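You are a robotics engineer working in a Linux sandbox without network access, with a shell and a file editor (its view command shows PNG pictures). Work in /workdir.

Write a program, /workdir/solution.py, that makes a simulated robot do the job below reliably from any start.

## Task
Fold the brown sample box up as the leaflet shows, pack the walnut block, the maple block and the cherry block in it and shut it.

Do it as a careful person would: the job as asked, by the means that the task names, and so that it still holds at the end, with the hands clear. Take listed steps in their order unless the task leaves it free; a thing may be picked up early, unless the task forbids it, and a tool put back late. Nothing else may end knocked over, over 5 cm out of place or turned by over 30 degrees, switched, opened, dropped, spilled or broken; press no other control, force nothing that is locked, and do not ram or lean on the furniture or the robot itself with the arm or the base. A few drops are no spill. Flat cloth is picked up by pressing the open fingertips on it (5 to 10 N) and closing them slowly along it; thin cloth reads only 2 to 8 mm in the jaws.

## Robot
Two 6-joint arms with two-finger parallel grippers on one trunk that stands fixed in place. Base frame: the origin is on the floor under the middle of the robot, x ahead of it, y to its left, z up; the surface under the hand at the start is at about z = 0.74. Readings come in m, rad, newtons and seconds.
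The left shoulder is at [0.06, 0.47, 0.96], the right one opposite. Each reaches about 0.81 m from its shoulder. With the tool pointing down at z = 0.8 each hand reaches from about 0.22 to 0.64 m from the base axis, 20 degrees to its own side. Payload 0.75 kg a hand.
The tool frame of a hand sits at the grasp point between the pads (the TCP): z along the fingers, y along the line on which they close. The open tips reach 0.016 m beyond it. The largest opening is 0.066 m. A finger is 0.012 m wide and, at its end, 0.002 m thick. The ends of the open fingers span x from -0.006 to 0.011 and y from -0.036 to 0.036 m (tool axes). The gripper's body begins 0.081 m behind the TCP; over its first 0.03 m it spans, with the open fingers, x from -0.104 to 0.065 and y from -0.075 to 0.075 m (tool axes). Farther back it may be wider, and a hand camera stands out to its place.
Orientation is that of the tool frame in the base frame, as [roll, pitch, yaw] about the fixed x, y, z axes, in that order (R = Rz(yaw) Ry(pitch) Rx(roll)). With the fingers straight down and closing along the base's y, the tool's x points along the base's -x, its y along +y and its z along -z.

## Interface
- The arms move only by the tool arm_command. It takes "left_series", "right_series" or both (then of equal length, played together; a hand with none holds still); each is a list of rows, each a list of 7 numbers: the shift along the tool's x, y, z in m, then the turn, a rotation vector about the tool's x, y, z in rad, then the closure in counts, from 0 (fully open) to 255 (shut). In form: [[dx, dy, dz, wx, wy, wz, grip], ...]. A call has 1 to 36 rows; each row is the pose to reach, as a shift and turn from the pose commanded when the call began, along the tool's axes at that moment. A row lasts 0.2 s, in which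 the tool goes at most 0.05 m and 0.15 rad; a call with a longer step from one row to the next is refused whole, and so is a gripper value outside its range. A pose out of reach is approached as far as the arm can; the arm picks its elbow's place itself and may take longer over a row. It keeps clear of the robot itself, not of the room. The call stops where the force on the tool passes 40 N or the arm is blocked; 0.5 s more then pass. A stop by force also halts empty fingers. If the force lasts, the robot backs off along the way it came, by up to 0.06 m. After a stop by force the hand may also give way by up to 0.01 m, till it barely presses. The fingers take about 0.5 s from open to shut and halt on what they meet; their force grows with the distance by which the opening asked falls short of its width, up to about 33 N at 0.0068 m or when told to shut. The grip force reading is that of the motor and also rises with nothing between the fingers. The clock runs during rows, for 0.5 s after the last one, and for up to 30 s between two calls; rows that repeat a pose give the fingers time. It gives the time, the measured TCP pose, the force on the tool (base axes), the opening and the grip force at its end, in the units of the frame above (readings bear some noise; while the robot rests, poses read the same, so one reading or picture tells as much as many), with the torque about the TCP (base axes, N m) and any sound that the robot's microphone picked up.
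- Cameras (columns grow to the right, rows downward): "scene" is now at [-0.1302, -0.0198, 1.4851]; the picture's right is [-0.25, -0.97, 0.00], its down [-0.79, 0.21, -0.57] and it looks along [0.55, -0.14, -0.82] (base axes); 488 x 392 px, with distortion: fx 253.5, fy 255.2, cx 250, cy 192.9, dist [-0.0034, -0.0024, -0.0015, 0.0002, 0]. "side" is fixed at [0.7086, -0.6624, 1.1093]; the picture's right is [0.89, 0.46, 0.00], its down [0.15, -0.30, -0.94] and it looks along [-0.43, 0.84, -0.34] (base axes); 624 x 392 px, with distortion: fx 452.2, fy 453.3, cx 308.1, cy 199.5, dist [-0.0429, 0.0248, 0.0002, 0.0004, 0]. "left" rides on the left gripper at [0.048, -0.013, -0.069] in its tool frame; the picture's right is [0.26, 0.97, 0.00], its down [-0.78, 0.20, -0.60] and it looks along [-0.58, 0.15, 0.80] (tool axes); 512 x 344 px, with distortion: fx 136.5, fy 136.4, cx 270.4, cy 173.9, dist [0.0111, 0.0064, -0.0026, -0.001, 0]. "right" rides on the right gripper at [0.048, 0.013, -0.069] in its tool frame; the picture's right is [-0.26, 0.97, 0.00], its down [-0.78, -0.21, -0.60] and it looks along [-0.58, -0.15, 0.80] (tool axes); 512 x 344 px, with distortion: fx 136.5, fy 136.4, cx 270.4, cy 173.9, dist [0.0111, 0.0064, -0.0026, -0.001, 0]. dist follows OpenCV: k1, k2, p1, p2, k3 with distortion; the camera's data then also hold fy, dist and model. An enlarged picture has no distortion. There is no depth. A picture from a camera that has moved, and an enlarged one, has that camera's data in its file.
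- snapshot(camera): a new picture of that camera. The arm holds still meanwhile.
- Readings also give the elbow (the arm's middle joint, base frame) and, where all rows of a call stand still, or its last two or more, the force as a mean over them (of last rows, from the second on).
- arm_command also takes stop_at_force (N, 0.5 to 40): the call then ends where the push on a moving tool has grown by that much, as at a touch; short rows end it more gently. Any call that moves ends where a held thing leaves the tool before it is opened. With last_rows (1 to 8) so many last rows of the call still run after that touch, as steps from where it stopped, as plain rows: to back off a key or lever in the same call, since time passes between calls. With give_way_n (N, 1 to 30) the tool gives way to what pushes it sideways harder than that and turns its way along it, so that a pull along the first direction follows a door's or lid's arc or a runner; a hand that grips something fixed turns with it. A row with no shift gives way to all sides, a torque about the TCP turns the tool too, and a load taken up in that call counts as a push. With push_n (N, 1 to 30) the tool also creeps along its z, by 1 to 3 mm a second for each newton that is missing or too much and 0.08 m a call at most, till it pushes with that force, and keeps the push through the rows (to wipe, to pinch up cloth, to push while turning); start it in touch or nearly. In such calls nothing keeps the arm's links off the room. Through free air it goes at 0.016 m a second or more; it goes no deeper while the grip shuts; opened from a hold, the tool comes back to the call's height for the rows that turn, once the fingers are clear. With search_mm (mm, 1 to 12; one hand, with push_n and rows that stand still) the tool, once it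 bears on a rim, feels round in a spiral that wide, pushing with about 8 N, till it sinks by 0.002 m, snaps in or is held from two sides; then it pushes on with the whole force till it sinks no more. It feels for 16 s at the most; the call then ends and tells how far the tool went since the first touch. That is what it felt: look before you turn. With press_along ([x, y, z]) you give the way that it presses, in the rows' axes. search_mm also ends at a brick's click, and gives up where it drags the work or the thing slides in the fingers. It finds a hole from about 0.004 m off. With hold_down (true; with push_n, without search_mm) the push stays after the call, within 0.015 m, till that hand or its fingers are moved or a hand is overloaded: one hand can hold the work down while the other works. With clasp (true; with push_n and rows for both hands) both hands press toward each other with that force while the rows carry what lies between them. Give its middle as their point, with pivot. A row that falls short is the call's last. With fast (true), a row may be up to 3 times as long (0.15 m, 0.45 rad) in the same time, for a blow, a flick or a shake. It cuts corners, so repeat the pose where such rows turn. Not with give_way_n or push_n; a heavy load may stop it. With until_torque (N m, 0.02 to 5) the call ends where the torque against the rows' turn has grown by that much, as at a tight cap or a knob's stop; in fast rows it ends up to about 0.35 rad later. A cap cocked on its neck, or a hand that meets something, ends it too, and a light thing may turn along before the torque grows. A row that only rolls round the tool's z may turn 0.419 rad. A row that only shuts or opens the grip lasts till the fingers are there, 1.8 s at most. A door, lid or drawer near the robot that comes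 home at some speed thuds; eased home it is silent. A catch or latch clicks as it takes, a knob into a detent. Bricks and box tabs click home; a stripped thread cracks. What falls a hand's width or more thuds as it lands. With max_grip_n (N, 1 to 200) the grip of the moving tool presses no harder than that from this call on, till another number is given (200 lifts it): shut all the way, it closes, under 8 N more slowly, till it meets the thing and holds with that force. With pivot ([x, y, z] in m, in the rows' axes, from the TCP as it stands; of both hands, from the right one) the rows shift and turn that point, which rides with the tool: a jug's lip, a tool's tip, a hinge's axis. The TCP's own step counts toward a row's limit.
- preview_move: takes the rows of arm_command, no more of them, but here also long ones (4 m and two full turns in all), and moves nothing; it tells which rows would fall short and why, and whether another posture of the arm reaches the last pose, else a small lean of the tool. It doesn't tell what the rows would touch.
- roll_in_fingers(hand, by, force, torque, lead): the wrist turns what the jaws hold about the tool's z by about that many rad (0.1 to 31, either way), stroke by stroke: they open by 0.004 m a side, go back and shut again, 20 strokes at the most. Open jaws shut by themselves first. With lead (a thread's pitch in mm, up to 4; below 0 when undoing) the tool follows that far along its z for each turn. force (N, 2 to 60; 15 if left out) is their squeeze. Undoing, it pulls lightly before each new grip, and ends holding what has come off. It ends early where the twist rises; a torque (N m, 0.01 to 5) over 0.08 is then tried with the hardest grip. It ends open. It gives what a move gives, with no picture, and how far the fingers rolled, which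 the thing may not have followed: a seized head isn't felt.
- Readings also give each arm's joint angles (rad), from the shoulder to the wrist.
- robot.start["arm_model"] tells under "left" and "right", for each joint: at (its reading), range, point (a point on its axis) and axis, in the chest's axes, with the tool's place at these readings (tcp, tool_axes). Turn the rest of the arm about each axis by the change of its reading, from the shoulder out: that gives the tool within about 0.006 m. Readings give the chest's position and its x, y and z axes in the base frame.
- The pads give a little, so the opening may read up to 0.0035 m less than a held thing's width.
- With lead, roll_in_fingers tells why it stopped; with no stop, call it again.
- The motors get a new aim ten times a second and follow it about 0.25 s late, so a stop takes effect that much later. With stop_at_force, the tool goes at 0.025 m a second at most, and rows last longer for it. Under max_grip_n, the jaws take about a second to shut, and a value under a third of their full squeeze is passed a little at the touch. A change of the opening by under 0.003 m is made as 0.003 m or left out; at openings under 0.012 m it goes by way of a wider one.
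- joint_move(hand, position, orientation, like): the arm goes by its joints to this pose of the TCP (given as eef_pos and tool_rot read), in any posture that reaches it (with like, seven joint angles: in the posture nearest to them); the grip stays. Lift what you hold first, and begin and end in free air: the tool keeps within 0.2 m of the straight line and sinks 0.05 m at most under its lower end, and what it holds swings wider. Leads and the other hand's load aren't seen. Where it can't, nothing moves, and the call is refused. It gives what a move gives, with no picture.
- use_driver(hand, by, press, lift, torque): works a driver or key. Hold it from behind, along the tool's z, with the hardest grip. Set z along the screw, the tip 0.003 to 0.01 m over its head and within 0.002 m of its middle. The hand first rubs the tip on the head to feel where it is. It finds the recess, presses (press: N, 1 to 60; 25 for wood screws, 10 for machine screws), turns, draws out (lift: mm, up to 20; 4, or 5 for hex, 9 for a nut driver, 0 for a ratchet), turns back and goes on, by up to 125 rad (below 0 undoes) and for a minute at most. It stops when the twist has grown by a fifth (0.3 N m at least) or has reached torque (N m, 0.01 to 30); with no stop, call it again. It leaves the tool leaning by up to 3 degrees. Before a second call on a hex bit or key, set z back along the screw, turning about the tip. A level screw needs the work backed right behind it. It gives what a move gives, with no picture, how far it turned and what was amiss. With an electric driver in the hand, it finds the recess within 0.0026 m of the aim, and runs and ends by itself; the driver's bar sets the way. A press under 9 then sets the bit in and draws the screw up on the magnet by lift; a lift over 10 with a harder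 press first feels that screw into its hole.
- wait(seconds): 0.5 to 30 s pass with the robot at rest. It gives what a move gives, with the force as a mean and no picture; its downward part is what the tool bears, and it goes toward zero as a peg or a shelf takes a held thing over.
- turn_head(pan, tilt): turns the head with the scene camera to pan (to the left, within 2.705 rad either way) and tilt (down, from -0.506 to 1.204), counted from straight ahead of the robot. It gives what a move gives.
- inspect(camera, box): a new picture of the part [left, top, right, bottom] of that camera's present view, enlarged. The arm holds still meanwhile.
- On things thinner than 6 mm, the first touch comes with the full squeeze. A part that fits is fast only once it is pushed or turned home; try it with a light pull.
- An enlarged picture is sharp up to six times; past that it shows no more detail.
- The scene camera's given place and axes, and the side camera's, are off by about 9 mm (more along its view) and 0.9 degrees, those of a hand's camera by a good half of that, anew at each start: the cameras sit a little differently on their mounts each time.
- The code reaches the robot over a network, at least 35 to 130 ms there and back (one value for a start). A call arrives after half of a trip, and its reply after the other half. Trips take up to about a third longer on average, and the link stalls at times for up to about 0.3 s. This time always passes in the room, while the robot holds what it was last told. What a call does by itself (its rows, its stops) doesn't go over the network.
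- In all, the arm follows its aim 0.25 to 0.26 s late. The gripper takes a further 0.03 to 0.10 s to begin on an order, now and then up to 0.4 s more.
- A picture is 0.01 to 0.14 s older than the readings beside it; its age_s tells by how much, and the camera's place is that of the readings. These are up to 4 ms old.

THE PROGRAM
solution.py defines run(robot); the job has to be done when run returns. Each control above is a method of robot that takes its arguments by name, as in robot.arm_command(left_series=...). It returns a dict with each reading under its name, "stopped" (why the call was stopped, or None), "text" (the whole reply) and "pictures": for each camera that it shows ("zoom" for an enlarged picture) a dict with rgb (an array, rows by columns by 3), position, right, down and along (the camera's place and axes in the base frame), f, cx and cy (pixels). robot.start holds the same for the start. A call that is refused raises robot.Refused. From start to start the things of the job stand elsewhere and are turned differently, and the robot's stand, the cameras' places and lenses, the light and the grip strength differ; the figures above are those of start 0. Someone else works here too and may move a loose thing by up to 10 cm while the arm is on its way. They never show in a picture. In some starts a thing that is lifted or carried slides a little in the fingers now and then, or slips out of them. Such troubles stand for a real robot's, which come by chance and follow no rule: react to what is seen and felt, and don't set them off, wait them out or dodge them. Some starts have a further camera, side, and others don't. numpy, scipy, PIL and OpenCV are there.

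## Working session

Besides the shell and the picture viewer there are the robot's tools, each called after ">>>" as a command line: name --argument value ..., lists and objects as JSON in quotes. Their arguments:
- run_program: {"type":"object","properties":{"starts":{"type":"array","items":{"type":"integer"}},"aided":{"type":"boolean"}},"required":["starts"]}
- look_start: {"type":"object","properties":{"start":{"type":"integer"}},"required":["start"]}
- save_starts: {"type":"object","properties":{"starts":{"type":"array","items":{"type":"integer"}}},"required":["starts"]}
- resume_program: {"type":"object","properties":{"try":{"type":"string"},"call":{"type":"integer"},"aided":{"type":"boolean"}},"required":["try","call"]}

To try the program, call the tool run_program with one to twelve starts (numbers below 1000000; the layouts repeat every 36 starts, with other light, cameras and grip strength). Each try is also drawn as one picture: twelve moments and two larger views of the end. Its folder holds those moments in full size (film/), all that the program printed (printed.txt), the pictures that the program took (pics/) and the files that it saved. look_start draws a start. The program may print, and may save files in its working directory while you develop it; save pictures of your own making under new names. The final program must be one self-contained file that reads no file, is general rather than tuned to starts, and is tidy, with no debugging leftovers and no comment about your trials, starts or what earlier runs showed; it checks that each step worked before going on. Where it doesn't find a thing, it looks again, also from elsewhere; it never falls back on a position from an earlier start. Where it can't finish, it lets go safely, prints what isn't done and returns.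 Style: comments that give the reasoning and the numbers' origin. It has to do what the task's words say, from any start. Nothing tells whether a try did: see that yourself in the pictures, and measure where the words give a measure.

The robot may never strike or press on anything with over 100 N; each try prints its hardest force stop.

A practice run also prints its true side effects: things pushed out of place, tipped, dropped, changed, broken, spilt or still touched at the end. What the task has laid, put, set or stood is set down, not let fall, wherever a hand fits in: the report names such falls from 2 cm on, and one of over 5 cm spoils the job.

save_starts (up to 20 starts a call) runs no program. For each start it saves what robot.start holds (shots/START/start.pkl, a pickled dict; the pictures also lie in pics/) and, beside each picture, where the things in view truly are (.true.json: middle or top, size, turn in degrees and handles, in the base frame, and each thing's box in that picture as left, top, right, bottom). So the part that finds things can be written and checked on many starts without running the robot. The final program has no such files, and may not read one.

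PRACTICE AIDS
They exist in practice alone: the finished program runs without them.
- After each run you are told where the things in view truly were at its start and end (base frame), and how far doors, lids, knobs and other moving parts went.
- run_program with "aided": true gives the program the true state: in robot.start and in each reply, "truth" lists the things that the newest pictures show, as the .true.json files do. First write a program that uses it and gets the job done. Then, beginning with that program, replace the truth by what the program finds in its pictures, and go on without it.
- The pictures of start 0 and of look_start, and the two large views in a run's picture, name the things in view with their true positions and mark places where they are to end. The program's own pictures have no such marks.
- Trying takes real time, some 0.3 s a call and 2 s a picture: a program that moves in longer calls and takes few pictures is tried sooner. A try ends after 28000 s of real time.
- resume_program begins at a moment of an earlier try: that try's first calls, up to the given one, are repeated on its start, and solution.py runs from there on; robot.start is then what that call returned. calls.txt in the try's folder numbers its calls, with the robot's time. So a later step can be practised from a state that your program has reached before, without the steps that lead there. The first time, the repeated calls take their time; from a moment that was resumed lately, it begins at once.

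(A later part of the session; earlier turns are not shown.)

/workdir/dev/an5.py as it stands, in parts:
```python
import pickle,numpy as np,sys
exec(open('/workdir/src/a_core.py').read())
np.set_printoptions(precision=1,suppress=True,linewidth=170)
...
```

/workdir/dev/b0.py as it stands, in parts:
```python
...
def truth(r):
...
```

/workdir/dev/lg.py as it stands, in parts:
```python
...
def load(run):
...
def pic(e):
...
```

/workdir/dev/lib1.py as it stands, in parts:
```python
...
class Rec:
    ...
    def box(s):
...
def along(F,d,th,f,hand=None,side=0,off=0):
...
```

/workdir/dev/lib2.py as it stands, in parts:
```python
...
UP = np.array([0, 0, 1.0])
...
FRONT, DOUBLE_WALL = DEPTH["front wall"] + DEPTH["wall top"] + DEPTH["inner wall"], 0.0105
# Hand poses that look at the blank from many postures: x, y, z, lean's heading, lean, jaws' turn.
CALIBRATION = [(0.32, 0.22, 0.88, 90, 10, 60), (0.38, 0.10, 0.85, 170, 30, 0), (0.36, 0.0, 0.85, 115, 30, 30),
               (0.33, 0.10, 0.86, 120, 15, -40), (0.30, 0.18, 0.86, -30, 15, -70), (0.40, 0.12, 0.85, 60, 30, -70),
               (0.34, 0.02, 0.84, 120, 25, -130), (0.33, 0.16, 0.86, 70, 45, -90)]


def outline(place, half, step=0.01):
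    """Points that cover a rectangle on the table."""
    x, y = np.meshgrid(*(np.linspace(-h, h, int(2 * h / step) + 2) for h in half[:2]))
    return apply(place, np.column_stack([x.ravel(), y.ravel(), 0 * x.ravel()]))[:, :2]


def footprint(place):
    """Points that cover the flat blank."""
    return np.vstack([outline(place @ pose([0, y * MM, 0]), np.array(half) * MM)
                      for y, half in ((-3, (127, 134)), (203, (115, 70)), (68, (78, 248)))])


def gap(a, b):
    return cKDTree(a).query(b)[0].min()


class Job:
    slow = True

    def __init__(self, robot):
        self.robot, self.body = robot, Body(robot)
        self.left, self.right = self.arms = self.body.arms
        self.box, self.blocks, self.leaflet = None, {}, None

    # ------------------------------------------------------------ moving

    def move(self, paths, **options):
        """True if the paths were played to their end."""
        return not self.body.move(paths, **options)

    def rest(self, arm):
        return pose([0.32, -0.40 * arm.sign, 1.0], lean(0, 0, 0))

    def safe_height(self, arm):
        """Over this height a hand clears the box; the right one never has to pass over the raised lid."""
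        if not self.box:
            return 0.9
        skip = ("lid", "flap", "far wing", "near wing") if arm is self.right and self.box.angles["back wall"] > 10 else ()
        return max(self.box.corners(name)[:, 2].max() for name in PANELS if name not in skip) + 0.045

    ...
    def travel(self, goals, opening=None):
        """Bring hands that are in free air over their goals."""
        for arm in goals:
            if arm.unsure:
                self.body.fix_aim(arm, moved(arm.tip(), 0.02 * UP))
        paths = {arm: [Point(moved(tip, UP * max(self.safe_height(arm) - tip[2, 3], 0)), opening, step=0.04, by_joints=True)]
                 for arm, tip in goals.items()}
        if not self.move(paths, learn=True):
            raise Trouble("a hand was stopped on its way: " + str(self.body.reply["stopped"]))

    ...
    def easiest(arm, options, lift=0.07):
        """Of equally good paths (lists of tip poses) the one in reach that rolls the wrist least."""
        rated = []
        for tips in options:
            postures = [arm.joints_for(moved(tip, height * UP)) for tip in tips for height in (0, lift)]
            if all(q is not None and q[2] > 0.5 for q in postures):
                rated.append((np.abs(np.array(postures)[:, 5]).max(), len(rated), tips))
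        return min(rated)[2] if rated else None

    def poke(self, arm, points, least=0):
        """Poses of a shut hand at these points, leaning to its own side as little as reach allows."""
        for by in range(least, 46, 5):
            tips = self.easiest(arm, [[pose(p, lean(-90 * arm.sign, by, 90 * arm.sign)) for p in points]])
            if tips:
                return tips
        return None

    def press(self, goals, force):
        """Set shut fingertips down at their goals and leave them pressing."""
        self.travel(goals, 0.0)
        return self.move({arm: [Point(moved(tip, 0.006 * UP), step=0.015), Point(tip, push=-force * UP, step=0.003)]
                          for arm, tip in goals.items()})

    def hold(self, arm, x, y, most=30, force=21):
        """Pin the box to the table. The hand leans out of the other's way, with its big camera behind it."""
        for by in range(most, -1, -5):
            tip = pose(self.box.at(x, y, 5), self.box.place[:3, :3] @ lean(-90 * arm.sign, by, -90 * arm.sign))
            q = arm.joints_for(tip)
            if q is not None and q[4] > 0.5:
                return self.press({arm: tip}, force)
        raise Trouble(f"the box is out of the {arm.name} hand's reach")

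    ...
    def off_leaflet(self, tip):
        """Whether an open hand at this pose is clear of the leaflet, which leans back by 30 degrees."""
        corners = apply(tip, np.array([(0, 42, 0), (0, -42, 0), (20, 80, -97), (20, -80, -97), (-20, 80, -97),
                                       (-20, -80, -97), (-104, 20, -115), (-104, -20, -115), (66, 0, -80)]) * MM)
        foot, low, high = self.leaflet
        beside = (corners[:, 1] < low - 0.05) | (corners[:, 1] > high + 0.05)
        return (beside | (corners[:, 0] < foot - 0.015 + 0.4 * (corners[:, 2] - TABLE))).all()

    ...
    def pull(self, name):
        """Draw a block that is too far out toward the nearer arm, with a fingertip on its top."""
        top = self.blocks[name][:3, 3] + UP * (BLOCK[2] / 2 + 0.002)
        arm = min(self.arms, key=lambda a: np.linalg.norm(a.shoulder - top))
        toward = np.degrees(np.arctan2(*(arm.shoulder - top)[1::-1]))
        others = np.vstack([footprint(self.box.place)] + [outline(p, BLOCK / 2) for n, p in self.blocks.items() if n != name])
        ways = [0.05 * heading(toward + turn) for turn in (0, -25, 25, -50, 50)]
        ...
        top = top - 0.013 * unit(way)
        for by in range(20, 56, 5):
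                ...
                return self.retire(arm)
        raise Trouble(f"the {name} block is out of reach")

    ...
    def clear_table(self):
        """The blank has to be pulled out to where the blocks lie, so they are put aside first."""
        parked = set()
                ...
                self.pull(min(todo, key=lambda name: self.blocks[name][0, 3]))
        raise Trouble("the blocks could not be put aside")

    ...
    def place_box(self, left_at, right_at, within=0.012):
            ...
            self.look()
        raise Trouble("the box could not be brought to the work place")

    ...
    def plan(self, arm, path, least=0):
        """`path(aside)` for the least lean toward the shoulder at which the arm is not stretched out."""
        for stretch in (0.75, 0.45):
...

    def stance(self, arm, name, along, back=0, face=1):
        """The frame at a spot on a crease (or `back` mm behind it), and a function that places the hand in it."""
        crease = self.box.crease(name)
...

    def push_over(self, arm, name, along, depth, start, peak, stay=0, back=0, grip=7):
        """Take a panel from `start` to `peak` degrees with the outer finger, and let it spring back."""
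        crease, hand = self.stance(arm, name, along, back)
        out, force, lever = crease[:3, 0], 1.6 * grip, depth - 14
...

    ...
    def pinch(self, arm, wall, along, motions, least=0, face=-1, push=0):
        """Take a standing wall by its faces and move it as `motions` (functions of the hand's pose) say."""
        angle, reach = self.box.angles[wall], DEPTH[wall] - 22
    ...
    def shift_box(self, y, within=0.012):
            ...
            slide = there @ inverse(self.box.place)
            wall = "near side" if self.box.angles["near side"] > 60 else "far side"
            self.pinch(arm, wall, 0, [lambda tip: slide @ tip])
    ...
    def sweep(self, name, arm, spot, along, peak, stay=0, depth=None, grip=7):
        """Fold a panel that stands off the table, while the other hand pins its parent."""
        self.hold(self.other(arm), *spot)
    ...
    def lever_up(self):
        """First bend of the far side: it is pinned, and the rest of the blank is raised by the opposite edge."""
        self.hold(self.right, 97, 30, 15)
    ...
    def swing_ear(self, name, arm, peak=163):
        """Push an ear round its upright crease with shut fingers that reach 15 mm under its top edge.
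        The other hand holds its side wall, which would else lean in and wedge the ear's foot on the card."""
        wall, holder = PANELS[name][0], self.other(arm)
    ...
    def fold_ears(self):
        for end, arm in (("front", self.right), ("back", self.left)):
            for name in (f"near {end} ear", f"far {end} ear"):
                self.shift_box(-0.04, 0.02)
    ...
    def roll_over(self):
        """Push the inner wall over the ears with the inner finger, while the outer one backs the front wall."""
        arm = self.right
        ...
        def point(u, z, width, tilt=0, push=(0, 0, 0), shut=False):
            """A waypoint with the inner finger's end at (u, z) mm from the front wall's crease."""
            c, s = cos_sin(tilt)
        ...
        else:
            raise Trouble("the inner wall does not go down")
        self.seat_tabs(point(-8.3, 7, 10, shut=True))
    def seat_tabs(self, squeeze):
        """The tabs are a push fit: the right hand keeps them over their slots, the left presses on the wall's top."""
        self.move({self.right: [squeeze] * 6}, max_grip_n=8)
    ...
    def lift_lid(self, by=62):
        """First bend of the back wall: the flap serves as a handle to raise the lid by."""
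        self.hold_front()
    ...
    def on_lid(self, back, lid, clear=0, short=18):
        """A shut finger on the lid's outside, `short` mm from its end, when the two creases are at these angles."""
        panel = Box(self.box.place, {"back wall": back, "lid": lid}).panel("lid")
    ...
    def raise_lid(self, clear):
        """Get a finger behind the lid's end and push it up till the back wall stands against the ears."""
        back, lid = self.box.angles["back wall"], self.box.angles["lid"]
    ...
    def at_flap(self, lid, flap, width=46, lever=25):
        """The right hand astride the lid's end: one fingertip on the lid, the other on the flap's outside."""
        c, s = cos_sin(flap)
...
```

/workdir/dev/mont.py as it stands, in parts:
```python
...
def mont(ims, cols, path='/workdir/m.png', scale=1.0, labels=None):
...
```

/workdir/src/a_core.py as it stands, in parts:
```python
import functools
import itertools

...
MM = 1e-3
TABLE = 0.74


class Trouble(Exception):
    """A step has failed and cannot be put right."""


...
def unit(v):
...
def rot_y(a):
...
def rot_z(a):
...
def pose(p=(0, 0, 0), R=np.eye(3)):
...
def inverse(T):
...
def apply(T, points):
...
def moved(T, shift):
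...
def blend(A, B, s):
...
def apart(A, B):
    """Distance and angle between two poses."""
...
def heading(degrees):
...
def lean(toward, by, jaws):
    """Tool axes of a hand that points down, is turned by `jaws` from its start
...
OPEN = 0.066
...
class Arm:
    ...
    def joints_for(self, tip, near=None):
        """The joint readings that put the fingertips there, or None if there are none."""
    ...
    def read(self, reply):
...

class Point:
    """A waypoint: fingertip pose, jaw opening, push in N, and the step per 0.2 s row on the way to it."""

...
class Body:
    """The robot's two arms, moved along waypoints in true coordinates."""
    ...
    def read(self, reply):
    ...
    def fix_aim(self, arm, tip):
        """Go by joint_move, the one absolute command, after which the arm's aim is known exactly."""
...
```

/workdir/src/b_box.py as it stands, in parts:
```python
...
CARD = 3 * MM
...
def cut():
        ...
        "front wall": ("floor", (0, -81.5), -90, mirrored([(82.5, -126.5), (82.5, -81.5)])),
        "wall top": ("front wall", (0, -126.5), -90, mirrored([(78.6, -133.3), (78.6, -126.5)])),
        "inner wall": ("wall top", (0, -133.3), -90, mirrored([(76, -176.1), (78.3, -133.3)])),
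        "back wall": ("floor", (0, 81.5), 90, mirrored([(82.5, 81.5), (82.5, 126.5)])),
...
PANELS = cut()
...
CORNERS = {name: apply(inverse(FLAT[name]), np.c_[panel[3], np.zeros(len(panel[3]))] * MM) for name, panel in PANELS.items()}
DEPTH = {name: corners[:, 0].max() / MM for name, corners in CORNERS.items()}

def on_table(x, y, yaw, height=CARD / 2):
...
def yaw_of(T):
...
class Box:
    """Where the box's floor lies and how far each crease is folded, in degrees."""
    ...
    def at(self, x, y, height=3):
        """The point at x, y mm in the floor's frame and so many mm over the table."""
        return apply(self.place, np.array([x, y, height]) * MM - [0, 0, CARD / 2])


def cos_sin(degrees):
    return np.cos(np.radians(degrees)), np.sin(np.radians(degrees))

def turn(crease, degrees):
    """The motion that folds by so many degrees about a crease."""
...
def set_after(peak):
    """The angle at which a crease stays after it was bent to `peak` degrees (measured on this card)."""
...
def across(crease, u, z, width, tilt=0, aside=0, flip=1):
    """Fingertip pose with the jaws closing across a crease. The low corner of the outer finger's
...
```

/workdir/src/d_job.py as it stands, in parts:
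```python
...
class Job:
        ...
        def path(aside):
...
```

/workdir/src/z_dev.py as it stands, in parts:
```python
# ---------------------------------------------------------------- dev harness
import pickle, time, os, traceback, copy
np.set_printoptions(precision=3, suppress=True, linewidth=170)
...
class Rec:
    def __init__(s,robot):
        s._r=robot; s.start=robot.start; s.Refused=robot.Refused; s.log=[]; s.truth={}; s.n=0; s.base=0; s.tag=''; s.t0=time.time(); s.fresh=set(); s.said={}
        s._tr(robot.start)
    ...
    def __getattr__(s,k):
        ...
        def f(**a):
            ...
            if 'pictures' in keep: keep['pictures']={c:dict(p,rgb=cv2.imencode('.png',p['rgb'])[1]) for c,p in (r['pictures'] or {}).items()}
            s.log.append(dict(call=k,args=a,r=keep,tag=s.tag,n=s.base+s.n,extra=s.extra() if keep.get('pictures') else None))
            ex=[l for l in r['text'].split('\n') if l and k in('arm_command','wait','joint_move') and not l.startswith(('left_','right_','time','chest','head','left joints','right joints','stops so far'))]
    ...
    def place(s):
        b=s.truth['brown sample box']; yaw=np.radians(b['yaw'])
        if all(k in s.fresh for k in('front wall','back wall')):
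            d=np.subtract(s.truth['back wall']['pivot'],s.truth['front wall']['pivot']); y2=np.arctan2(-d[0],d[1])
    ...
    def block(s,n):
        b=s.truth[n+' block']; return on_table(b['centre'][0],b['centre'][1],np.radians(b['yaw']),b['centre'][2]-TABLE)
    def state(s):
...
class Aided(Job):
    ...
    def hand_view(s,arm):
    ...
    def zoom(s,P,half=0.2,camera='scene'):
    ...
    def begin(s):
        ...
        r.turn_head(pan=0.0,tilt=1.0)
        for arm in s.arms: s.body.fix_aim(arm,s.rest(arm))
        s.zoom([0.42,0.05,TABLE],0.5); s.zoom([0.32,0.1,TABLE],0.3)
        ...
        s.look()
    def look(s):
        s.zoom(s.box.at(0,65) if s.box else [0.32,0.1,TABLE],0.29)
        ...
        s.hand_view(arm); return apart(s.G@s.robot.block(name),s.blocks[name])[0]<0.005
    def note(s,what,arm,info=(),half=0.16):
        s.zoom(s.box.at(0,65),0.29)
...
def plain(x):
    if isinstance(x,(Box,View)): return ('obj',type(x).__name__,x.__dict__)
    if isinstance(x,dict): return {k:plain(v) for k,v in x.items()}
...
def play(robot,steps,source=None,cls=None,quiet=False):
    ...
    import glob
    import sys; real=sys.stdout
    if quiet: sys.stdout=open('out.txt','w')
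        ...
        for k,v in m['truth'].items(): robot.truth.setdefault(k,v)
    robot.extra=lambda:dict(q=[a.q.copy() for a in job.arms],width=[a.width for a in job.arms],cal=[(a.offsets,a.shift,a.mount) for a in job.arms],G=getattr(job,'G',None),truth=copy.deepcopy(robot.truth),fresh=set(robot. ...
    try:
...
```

```bash
cd /workdir; python3 - <<'E'
import sys; sys.path.insert(0,'dev')
from lg import *
ims=[];lab=[]
for run,tag,want in (('040_start5','pack',None),('030_start2','clear_table',None)):
    log=load(run)[0]
    es=[e for e in log if e['tag']==tag and e['r'].get('pictures') and e['call'] in('snapshot','inspect')]
    print(run,[(e['n'],e['call'],e['args'].get('camera')) for e in es])
    pick=[es[i] for i in ((1,4,-1) if tag=='pack' else (0,1,3))]
    for e in pick:
        im=pic(e)['rgb']; ims.append(cv2.resize(im,(512,int(512*im.shape[0]/im.shape[1])))); lab.append(e['n'])
mont(ims,3,labels=lab)
E
ls shots | head -30; python3 - <<'E'
import json,glob
for s in range(12):
    f=glob.glob(f'/workdir/shots/{s}/pics/*scene*.true.json')+glob.glob(f'/workdir/shots/{s}/*scene*.true.json')
    if not f: continue
    t=json.load(open(f[0])); t=t['things'] if isinstance(t,dict) else t
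    print(s,[(x['name'][:6],x.get('centre',[0,0])[:2],x.get('yaw')) for x in t if 'sample box ' not in x['name']])
E
```

```text
040_start5 [(410, 'inspect', 'scene'), (412, 'snapshot', 'left'), (420, 'inspect', 'scene'), (421, 'inspect', 'scene'), (423, 'snapshot', 'left'), (431, 'inspect', 'scene'), (432, 'inspect', 'scene'), (434, 'snapshot', 'right'), (442, 'inspect', 'scene'), (443, 'inspect', 'scene')]
030_start2 [(43, 'inspect', 'scene'), (45, 'snapshot', 'left'), (53, 'inspect', 'scene'), (55, 'snapshot', 'right'), (63, 'inspect', 'scene'), (69, 'inspect', 'scene'), (71, 'snapshot', 'left'), (79, 'inspect', 'scene')]
0
1
10
11
2
3
4
5
6
7
8
9
0 [('brown ', [0.28, 0.019], -29.0), ('walnut', [0.555, 0.149], -113.0), ('maple ', [0.445, -0.095], -111.0), ('cherry', [0.454, -0.217], -141.0)]
1 [('brown ', [0.334, -0.082], 2.0), ('walnut', [0.494, 0.182], 78.0), ('maple ', [0.54, -0.078], 50.0), ('cherry', [0.526, -0.229], 152.0)]
2 [('brown ', [0.291, 0.064], -10.0), ('walnut', [0.483, 0.154], 69.0), ('maple ', [0.591, 0.263], -83.0), ('cherry', [0.485, -0.045], 130.0)]
3 [('brown ', [0.311, -0.057], -2.0), ('walnut', [0.584, 0.267], -34.0), ('maple ', [0.503, 0.118], 54.0), ('cherry', [0.529, -0.192], -130.0)]
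4 [('brown ', [0.264, -0.061], -15.0), ('walnut', [0.512, 0.217], 42.0), ('maple ', [0.496, 0.022], 152.0), ('cherry', [0.481, -0.134], 167.0)]
5 [('brown ', [0.329, 0.026], 23.0), ('walnut', [0.564, 0.159], -75.0), ('maple ', [0.552, 0.032], -17.0), ('cherry', [0.608, -0.079], -91.0)]
6 [('brown ', [0.304, 0.015], -20.0), ('walnut', [0.526, 0.192], 70.0), ('maple ', [0.524, 0.056], -168.0), ('cherry', [0.576, -0.135], -18.0)]
7 [('brown ', [0.33, 0.088], 9.0), ('walnut', [0.491, 0.333], -2.0), ('maple ', [0.527, 0.207], -79.0), ('cherry', [0.539, 0.007], -150.0)]
8 [('brown ', [0.295, -0.061], 22.0), ('walnut', [0.485, 0.214], 110.0), ('maple ', [0.535, 0.028], -162.0), ('cherry', [0.531, -0.069], 8.0)]
9 [('brown ', [0.314, 0.177], 17.0), ('walnut', [0.529, 0.312], 109.0), ('maple ', [0.514, 0.168], -90.0), ('cherry', [0.512, -0.017], 89.0)]
10 [('brown ', [0.298, 0.118], 10.0), ('walnut', [0.491, 0.189], 42.0), ('maple ', [0.522, 0.017], 81.0), ('cherry', [0.469, -0.121], 111.0)]
11 [('brown ', [0.344, 0.081], -6.0), ('walnut', [0.532, 0.178], -61.0), ('maple ', [0.558, 0.007], -42.0), ('cherry', [0.516, -0.171], 30.0)]
```

View /workdir/m.png

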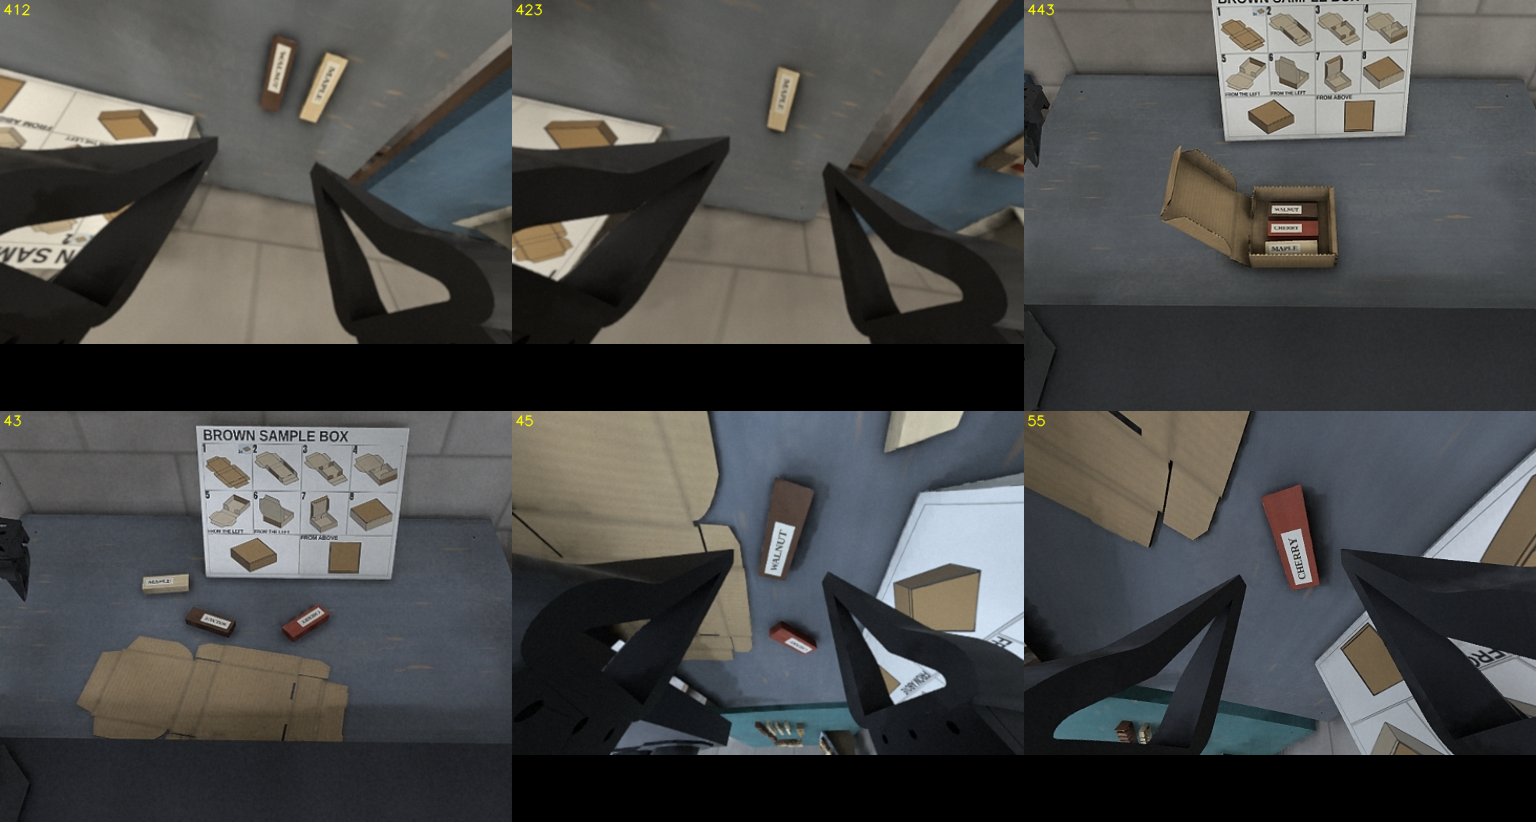

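```bash
cd /workdir; cp src/d_job.py dev/d_job_042.py; cat > src/d_job.py <<'E'


# ---------------------------------------------------------------- the job

# Here both arms reach all creases, and a hand at the near ones clears the robot's deck.
WORK_X, WORK_Y = 0.39, -0.108
# N m that a crease 150 mm long takes while it gives way.
CREASE_TORQUE = 0.24
# mm from the front crease to the inner wall's edge, and m that the jaws read on the finished front wall at most.
FRONT, DOUBLE_WALL = DEPTH["front wall"] + DEPTH["wall top"] + DEPTH["inner wall"], 0.0105


class Hands:
    """What the two hands do, whatever they work on."""

    def __init__(self, robot):
        self.robot, self.body = robot, Body(robot)
        self.left, self.right = self.arms = self.body.arms
        self.box, self.blocks, self.leaflet = None, {}, None

    def other(self, arm):
        return self.right if arm is self.left else self.left

    def move(self, paths, **options):
        stopped = self.body.move(paths, **options)
        if stopped:
            raise Setback(stopped)

    def safe_height(self, arm):
        """Over this height a hand clears the box; the right one never has to pass over the open lid."""
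        if not self.box:
            return 0.9
        skip = LID if arm is self.right and 10 < self.box.angles["back wall"] and self.box.angles["lid"] < 30 else ()
        return max(self.box.corners(name)[:, 2].max() for name in PANELS if name not in skip) + 0.045

    def rise(self, *arms):
        """Take the hands straight up till they are over everything, or as far as they reach."""
        paths = {}
        for arm in arms:
            tip = arm.tip(arm.planned)
            way = max(self.safe_height(arm) - tip[2, 3], 0.006)
            while way > 0.006 and arm.joints_for(moved(tip, way * UP)) is None:
                way -= 0.005
            # The push is let off first, or the rising fingers would drag the box along.
            paths[arm] = [Point(moved(tip, 0.002 * UP), step=0.0011), Point(moved(tip, way * UP), step=0.015)]
        self.move(paths, max_grip_n=200)

    def travel(self, goals, opening=None):
        """Bring hands that are in free air over their goals."""
        for arm in goals:
            if arm.unsure:
                self.body.fix_aim(arm, moved(arm.tip(), 0.02 * UP))
        self.move({arm: [Point(moved(tip, UP * max(self.safe_height(arm) - tip[2, 3], 0)), opening, step=0.04, by_joints=True)]
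                   for arm, tip in goals.items()}, learn=True)

    def approach(self, goals, opening):
        """Travel to the box. Unless a hand holds it, someone may have moved it meanwhile."""
        self.travel(goals, opening)
        if all(arm in goals or arm.tip()[2, 3] > TABLE + 0.07 for arm in self.arms):
            before = self.box
            self.look()
            if self.box.away_from(before) > 0.005:
                raise Setback("the box was moved")

    def retire(self, *arms):
        """Put hands aside, where they hide nothing from the head's camera."""
        self.travel({arm: rest(arm) for arm in arms})

    def back_off(self):
        """Let go and draw both hands out along their fingers, whatever they were at."""
        for arm in self.arms:
            tip = arm.tip()
            if tip[2, 3] < self.safe_height(arm) + 0.03:
                with contextlib.suppress(Setback, Trouble):
                    self.move({arm: [Point(tip, min(arm.width + 0.012, OPEN), dwell=3)]}, max_grip_n=200)
                    self.move({arm: [Point(tip @ pose([0, 0, -0.035]), step=0.008)]})
                with contextlib.suppress(Setback, Trouble):
                    self.rise(arm)

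    def attempt(self, action):
        """Run an action and end with the hands aside; False if it met a setback."""
        try:
            action()
            self.retire(*self.arms)
            return True
        except Setback as setback:
            print("setback:", setback)
            self.back_off()
            self.retire(*self.arms)
            return False

    @staticmethod
    def easiest(arm, options, lift=0.07):
        """Of equally good paths (lists of tip poses) the one in reach that rolls the wrist least."""
        rated = []
        for tips in options:
            postures = [arm.joints_for(moved(tip, height * UP)) for tip in tips for height in (0, lift)]
            if all(q is not None and q[2] > 0.5 for q in postures):
                rated.append((np.abs(np.array(postures)[:, 5]).max(), len(rated), tips))
        return min(rated)[2] if rated else None

    def set_down(self, goals, force):
        """Set shut fingertips down at their goals and leave them pressing."""
        self.move({arm: [Point(moved(tip, 0.006 * UP), step=0.015), Point(tip, push=-force * UP, step=0.003)]
                   for arm, tip in goals.items()})

    def press(self, goals, force):
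        self.approach(goals, 0.0)
        self.set_down(goals, force)


class Carrier(Hands):
    """Handling of the blocks."""

    def grips(self, arm, block, goal, lift=0.07):
        """Tip poses for holding a block across its width where it lies and at a goal, or None."""
        for by in range(0, 31, 5):
            # The lower corner of the fingertips stays 7 mm over the block's underside.
            height = 0.007 + 0.006 * np.sin(np.radians(by)) - block.size[2] / 2
            holds = [pose([0, 0, height], lean(0, way * by, jaws)) for way in (1, -1) for jaws in (0, 180)]
            options = [[block.place @ hold, goal @ pose(R=rot_z(end)) @ hold] for hold in holds for end in (0, np.pi)]
            tips = self.easiest(arm, [tips for tips in options if all(map(self.off_leaflet, tips))], lift)
            if tips:
                return tips
        return None

    def off_leaflet(self, tip):
        """Whether an open hand at this pose is clear of the leaflet, which leans back by 30 degrees."""
        corners = apply(tip, np.array([(0, 42, 0), (0, -42, 0), (20, 80, -97), (20, -80, -97), (-20, 80, -97),
                                       (-20, -80, -97), (-104, 20, -115), (-104, -20, -115), (66, 0, -80)]) * MM)
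        foot, low, high = self.leaflet
        beside = (corners[:, 1] < low - 0.05) | (corners[:, 1] > high + 0.05)
        return (beside | (corners[:, 0] < foot - 0.015 + 0.4 * (corners[:, 2] - TABLE))).all()

    def work_area(self):
        """Points that cover all places where the box will lie."""
        work = on_table(WORK_X, WORK_Y, 0)
        return np.vstack([footprint(blend(self.box.place, work, s)) for s in (0, 0.33, 0.67, 1)]
                         + [footprint(on_table(WORK_X, 0.015, 0))])

    def other_blocks(self, name):
        return np.vstack([block.footprint() for other, block in self.blocks.items() if other != name])

    def parking(self, name):
        """Free spots right of the work area. From there the blocks get into the box without passing over its lid."""
        taken, block = np.vstack([self.work_area(), self.other_blocks(name)]), self.blocks[name]
        # The table is 1.17 m wide, and the leaflet stands at its middle.
        edge = np.mean(self.leaflet[1:]) - 0.585
        spots = [on_table(x, y, 0, block.size[2] / 2) for y in np.arange(-0.3, edge + 0.06, -0.01) for x in (0.52, 0.38)]
        return [spot for spot in spots if gap(taken, outline(spot, block.size / 2)) > 0.036][:4]

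    def relay(self, name):
        """Free spots in the middle, where the right hand can take over from the left; those on the bare table first."""
        block, card, others = self.blocks[name], footprint(self.box.place), self.other_blocks(name)
        bare, covered = [], []
        for x, y, yaw in itertools.product(np.arange(0.38, 0.53, 0.02), (0, -0.03, 0.03, -0.06), (0, np.pi / 2)):
            spot = on_table(x, y, yaw, block.size[2] / 2)
            area = outline(spot, block.size / 2)
            if gap(others, area) > 0.035 and area[:, 0].max() < self.leaflet[0] - 0.02:
                if gap(card, area) > 0.012:
                    bare.append(spot)
                else:
                    covered.append(moved(spot, CARD * UP))
        parking = self.parking(name)[:1]
        return (spot for spot in bare + covered if parking and self.grips(self.right, Block(spot, block.size), parking[0]))

    def pull(self, name):
        """Draw a block that is too far out toward the nearer arm, with a fingertip on its top."""
        block = self.blocks[name]
        top = block.place[:3, 3] + UP * (block.size[2] / 2 + 0.002)
        arm = min(self.arms, key=lambda a: np.linalg.norm(a.shoulder - top))
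        toward = np.degrees(np.arctan2(*(arm.shoulder - top)[1::-1]))
        others = np.vstack([footprint(self.box.place), self.other_blocks(name)])
        ways = [0.05 * heading(toward + turn) for turn in (0, -25, 25, -50, 50)]
        way = max(ways, key=lambda w: min(gap(others, block.footprint() + w[:2]), 0.02))
        # A finger near the leading edge would tip the block up, so it bears behind the middle.
        top = top - 0.36 * block.size[1] * unit(way)
        for by in range(20, 56, 5):
            tips = self.easiest(arm, [[pose(p, lean(toward, by, toward + 180)) for p in (top, top + way)]])
            if tips:
                self.travel({arm: tips[0]}, 0.0)
                self.set_down({arm: moved(tips[0], self.block_shift(name, arm)[:3, 3] * 0)}, 8)
                self.move({arm: [Point(tips[1], push=-8 * UP + 3 * unit(way), step=0.006)]})
                return self.rise(arm)
        raise Trouble(f"the {name} block is out of reach")

    def pick(self, name, arm, tip):
        """Take hold of a block and lift it a little; returns where the hand took it."""
        self.travel({arm: moved(tip, 0.07 * UP)}, OPEN)
        tip = self.block_shift(name, arm) @ tip
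        self.move({arm: [Point(moved(tip, 0.02 * UP), step=0.015), Point(tip, step=0.006)]})
        self.move({arm: [Point(tip, 0.0, dwell=4)]}, max_grip_n=25)
        self.check_grip(name, arm)
        return tip

    def check_grip(self, name, arm):
        if abs(arm.width + 0.001 - self.blocks[name].size[1]) > 0.005:
            raise Setback(f"the {name} block is not in the fingers")

    def put(self, name, arm, tip):
        self.move({arm: [Point(moved(tip, 0.006 * UP), step=0.012), Point(moved(tip, -0.001 * UP), step=0.003, dwell=1)]})
        self.move({arm: [Point(arm.tip(arm.planned), self.blocks[name].size[1] + 0.005, dwell=2)]})
        self.rise(arm)

    def carry(self, name, arm, start, end):
        """Move a block on the table, just high enough to clear the others."""
        start = self.pick(name, arm, start)
        self.move({arm: [Point(moved(start, 0.03 * UP), step=0.012), Point(moved(end, 0.03 * UP), step=0.025, by_joints=True)]})
        self.check_grip(name, arm)
        self.put(name, arm, end)

    def clear_block(self, todo):
        """One move toward clearing the work area: the right hand parks, the left one relays, or a far block is drawn in."""
        for arm, spots in ((self.right, self.parking), (self.left, self.relay)):
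            for name in sorted(todo, key=lambda n: np.linalg.norm(self.blocks[n].place[:3, 3] - arm.shoulder)):
                for spot in spots(name):
                    tips = self.grips(arm, self.blocks[name], spot)
                    if tips:
                        self.carry(name, arm, *tips)
                        self.blocks[name] = Block(spot, self.blocks[name].size)
                        return
        self.pull(min(todo, key=lambda name: self.blocks[name].place[0, 3]))

    def clear_table(self):
        """The blank has to be pulled out to where the blocks lie, so they are put aside first."""
        for _ in range(16):
            self.find_blocks()
            area = self.work_area()
            todo = [name for name, block in self.blocks.items()
                    if block.place[1, 3] > WORK_Y or gap(area, block.footprint()) < 0.02]
            if not todo:
                return
            self.attempt(lambda: self.clear_block(todo))
        raise Trouble("the blocks could not be put aside")

    def packed(self, name):
        """Whether a block lies on the floor, clear of where the wings and the flap will go."""
        corners = apply(inverse(self.box.place), self.blocks[name].corners())
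        return (np.abs(corners[:, :2]) < [0.074, 0.069]).all() and corners[:, 2].max() < 0.041

    def pack_block(self, name, x):
        block = self.blocks[name]
        slot = self.box.place @ pose([x * MM, 0.002, (CARD + block.size[2]) / 2], rot_z(np.pi / 2))
        for arm in (self.right, self.left):
            # The block passes 12 mm over the wall, or over the lid where only the left hand reaches it.
            lift = self.safe_height(arm) - TABLE - 0.034
            tips = self.grips(arm, block, slot, lift + 0.02)
            if tips:
                break
        else:
            return self.pull(name)
        start, end = self.pick(name, arm, tips[0]), tips[1]
        way = [Point(moved(start, lift * UP), step=0.012)]
        if arm is self.right and start[1, 3] < self.box.at(0, -170)[1]:
            before = moved(end, -0.17 * self.box.place[:3, 1])
            self.move({arm: [Point(moved(start, 0.025 * UP), step=0.012), Point(moved(before, 0.025 * UP), step=0.025, by_joints=True)]})
            self.check_grip(name, arm)
            way = [Point(moved(before, lift * UP), step=0.012)]
        self.move({arm: way + [Point(moved(end, lift * UP), step=0.025, by_joints=True)]})
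        self.check_grip(name, arm)
        self.put(name, arm, end)
        self.blocks[name] = Block(slot, block.size)

    def pack(self):
        """Side by side; the middle one goes in last, as the fingers have no room between a block and a wall."""
        slots = dict(zip(BLOCKS, (43, -43, 0)))
        for _ in range(10):
            self.look()
            self.find_blocks()
            todo = [name for name in BLOCKS if not self.packed(name)]
            if not todo:
                return
            self.attempt(lambda: self.pack_block(todo[0], slots[todo[0]]))
        raise Trouble("not all blocks are in the box")


class Folder(Carrier):
    """Ways to move the box and to bend its creases."""

    def hold(self, arm, x, y, most=30, force=21):
        """Pin the box to the table. The hand leans out of the other's way, with its big camera behind it."""
        for by in range(most, -1, -5):
            tip = pose(self.box.at(x, y, 5), self.box.place[:3, :3] @ lean(-90 * arm.sign, by, -90 * arm.sign))
            q = arm.joints_for(tip)
            if q is not None and q[4] > 0.5:
                return self.press({arm: tip}, force)
        raise Trouble(f"the box is out of the {arm.name} hand's reach")

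    def poke(self, arm, points):
        """Poses of a shut hand at these points, leaning to its own side as little as reach allows."""
        for by in range(15, 46, 5):
            tips = self.easiest(arm, [[pose(p, lean(-90 * arm.sign, by, 90 * arm.sign)) for p in points]])
            if tips:
                return tips
        return None

    def slide(self, there):
        """Slide the flat blank under two fingertips; each takes the first of its spots in reach."""
        paths = {}
        for arm, rows in ((self.left, (220, 180)), (self.right, (-50, -10))):
            for spot in itertools.product((0, 30, 60, 100), rows):
                ends = [box.at(*spot, 5) for box in (self.box, there)]
                if arm not in paths and ends[0][0] > 0.26 and self.poke(arm, ends):
                    paths[arm] = self.poke(arm, ends)
        if len(paths) < 2:
            raise Trouble("the blank is out of reach")
        self.press({arm: tips[0] for arm, tips in paths.items()}, 10)
        ways = {arm: tips[1][:3, 3] - tips[0][:3, 3] for arm, tips in paths.items()}
        longest = max(np.linalg.norm(way) for way in ways.values())
        # Card slides on the table with a friction of 0.4.
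        self.move({arm: [Point(blend(*paths[arm], s), push=-10 * UP + 4 * unit(ways[arm]), step=1)
                         for s in np.linspace(0, 1, int(longest / 0.006) + 3)] for arm in paths})
        self.box = Box(there.place, self.box.angles)
        self.rise(*self.arms)

    def drag(self, there, wall):
        """Slide the box by a standing wall."""
        arm = self.right if self.box.place[1, 3] + there.place[1, 3] < 0 else self.left
        motion = there.place @ inverse(self.box.place)
        self.pinch(arm, wall, 0, [lambda tip: motion @ tip])
        self.box = Box(there.place, self.box.angles)
        self.let_go(arm)
        self.rise(arm)

    def settle(self, y, within):
        """Bring the box to lie square, with its floor's middle at this y."""
        there = Box(on_table(WORK_X, y, 0))
        walls = [wall for wall in ("near side", "far side") if self.box.angles[wall] > 60]
        for _ in range(5):
            if self.box.away_from(there) < within:
                return
            self.attempt(lambda: self.drag(there, walls[0]) if walls else self.slide(there))
            self.look()
        raise Trouble("the box could not be brought to the work place")

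    def until(self, name, angle, action, y=WORK_Y, within=0.012, tries=4):
        """Repeat an action, with the box at y, till the panel is seen to stay at this angle or over."""
        for _ in range(tries):
            if self.box.angles[name] >= angle:
                return
            self.settle(y, within)
            self.attempt(action)
            self.look(name)
        if self.box.angles[name] < angle:
            raise Trouble(f"the {name} does not stay folded")

    def plan(self, arm, path, least=0):
        """`path(aside)` for the least lean toward the shoulder at which the arm is not stretched out."""
        for stretch in (0.75, 0.45):
            for aside in range(least, 36, 5):
                points = path(aside)
                tips = [point.tip for point in points] + [moved(point.tip, 0.06 * UP) for point in (points[0], points[-1])]
                postures = [arm.joints_for(tip) for tip in tips]
                if all(q is not None and q[2] > stretch and q[4] > 0.25 for q in postures):
                    return points
        raise Trouble(f"the box is out of the {arm.name} hand's reach")

    def stance(self, arm, name, along, back=0, face=1):
        """The frame at a spot on a crease (or `back` mm behind it), and a function that places the hand in it."""
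        crease = self.box.crease(name)
        lengthwise = int(abs(crease[0, 0]) > 0.7)
        crease = moved(crease, (self.box.place[:3, lengthwise] * along - crease[:3, 0] * back) * MM)
        toward = np.sign((arm.shoulder - crease[:3, 3]) @ crease[:3, 1])
        # The hand's small camera faces the other hand or, with the jaws along the box, the robot.
        facing = np.array([0, face * arm.sign, 0]) if lengthwise else np.array([-1, 0, 0])
        flip = np.sign(across(crease, 0, 0, 0)[:3, 0] @ facing)
        return crease, lambda u, z, width, tilt, aside: across(crease, u, z, width, tilt, aside * toward, flip)

    def push_over(self, arm, name, along, depth, start, peak, stay=0, back=0, grip=7):
        """Take a panel from `start` to `peak` degrees with the outer finger, and let it spring back.
        No finger gets under a low edge, so the jaw presses on it and lifts it by friction till it is steep."""
        crease, hand = self.stance(arm, name, along, back)
        out, force, lever = crease[:3, 0], 1.6 * grip, depth - 14
        low = min(depth * cos_sin(start)[1], 14)

        def point(angle, aside):
            c, s = cos_sin(angle)
            late = 1 if start > 35 else np.clip((angle - 45) / 25, 0, 1)
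            under = low + (14 - low) * late
            u, z = (depth * c - 0.14 * under, depth * s - under) if angle < 82 else (lever * c, lever * s)
            bend = CREASE_TORQUE * min((angle - start) / 14, 1) / ((depth if angle < 82 else lever) * MM)
            push = late * bend * (c * UP - s * out) + (1 - late) * ((bend - force * s) / max(c, 0.3) * UP - force * out)
            return Point(hand(u + 1.5 * s, z - 1.5 * c, 56 - 12 * late, 8, aside), push=push, step=0.008)

        angles = np.linspace(start, peak, int(np.radians(peak - start) * depth / 5) + 2)
        first, *arc = self.plan(arm, lambda aside: [point(angle, aside) for angle in angles])
        beside = moved(first.tip, out * (0.006 if start > 35 else 0))
        touch = -4 * UP * (low < 14)
        self.travel({arm: beside}, OPEN)
        self.move({arm: [Point(moved(beside, 0.006 * UP), step=0.012), Point(beside, push=touch, step=0.003)]})
        self.move({arm: [Point(beside, 0.056, 0.3 * first.push + touch, dwell=1),
                         Point(first.tip, 0.044, first.push + touch, dwell=3)]}, max_grip_n=grip)
        self.move({arm: arc})
        if stay:
            # A crease that is held bent for half a minute stays up to 12 degrees farther over.
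            self.robot.wait(seconds=stay)
        self.move({arm: [Point(p.tip, step=0.01) for p, angle in zip(arc, angles[1:]) if angle > set_after(peak)][::-2]})
        self.move({arm: [Point(moved(arm.tip(arm.planned), 0.005 * out), OPEN, dwell=1)]}, max_grip_n=200)
        self.rise(arm)

    def sweep(self, name, arm, spot, along, peak, stay=0, depth=None):
        """Fold a panel that stands off the table, while the other hand pins its parent."""
        self.hold(self.other(arm), *spot)
        self.look()
        self.push_over(arm, name, along, depth or DEPTH[name], self.box.angles[name], peak, stay)
        self.rise(self.other(arm))

    def pinch(self, arm, wall, along, motions, least=0, face=-1, push=0):
        """Take a standing wall by its faces and move it as `motions` (functions of the hand's pose) say."""
        angle, reach = self.box.angles[wall], DEPTH[wall] - 22
        c, s = cos_sin(angle)
        hand = self.stance(arm, wall, along, face=face)[1]

        def path(aside):
            tip = hand(reach * c - 3.4 * (wall == "front wall"), reach * s - 2, 0, 90 - angle, aside)
            return [Point(tip, step=0.012)] + [Point(motion(tip), push=-push * UP, step=0.012) for motion in motions]

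        first, *rest_of_path = self.plan(arm, path, least)
        self.approach({arm: first.tip}, 0.034)
        self.move({arm: [first]})
        self.move({arm: [Point(first.tip, 0.0, dwell=4)]}, max_grip_n=25)
        # Shut jaws read 0 mm, and 2 mm on a single card.
        if not 0.0008 < arm.width < 0.012:
            raise Setback(f"the {wall} is not in the fingers")
        self.move({arm: rest_of_path})

    def let_go(self, arm):
        tip = arm.tip(arm.planned)
        self.move({arm: [Point(tip, dwell=1), Point(tip, 0.034, dwell=1), Point(tip @ pose([0, 0, -0.035]), step=0.012)]},
                  max_grip_n=200)

    def tip_over(self, name, spot, arm, wall, along, by=42, follow=1.0):
        """First bend of a flat panel: one hand pins it, while the other raises the box by a wall."""
        self.hold(self.other(arm), *spot, 25)
        crease = self.box.crease(name)

        def tipped(angle, tip):
            return pose((turn(crease, -angle) @ tip)[:3, 3], (turn(crease, -follow * angle) @ tip)[:3, :3])

        angles = np.r_[np.linspace(0, by, 8)[1:], np.linspace(by, set_after(by), 5)[1:]]
        self.pinch(arm, wall, along, [functools.partial(tipped, angle) for angle in angles])
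        self.let_go(arm)
        self.rise(*self.arms)


class Job(Folder):
    """The leaflet's steps. Card springs back by nearly half, so each panel is bent well past its place."""

    def lever_up(self):
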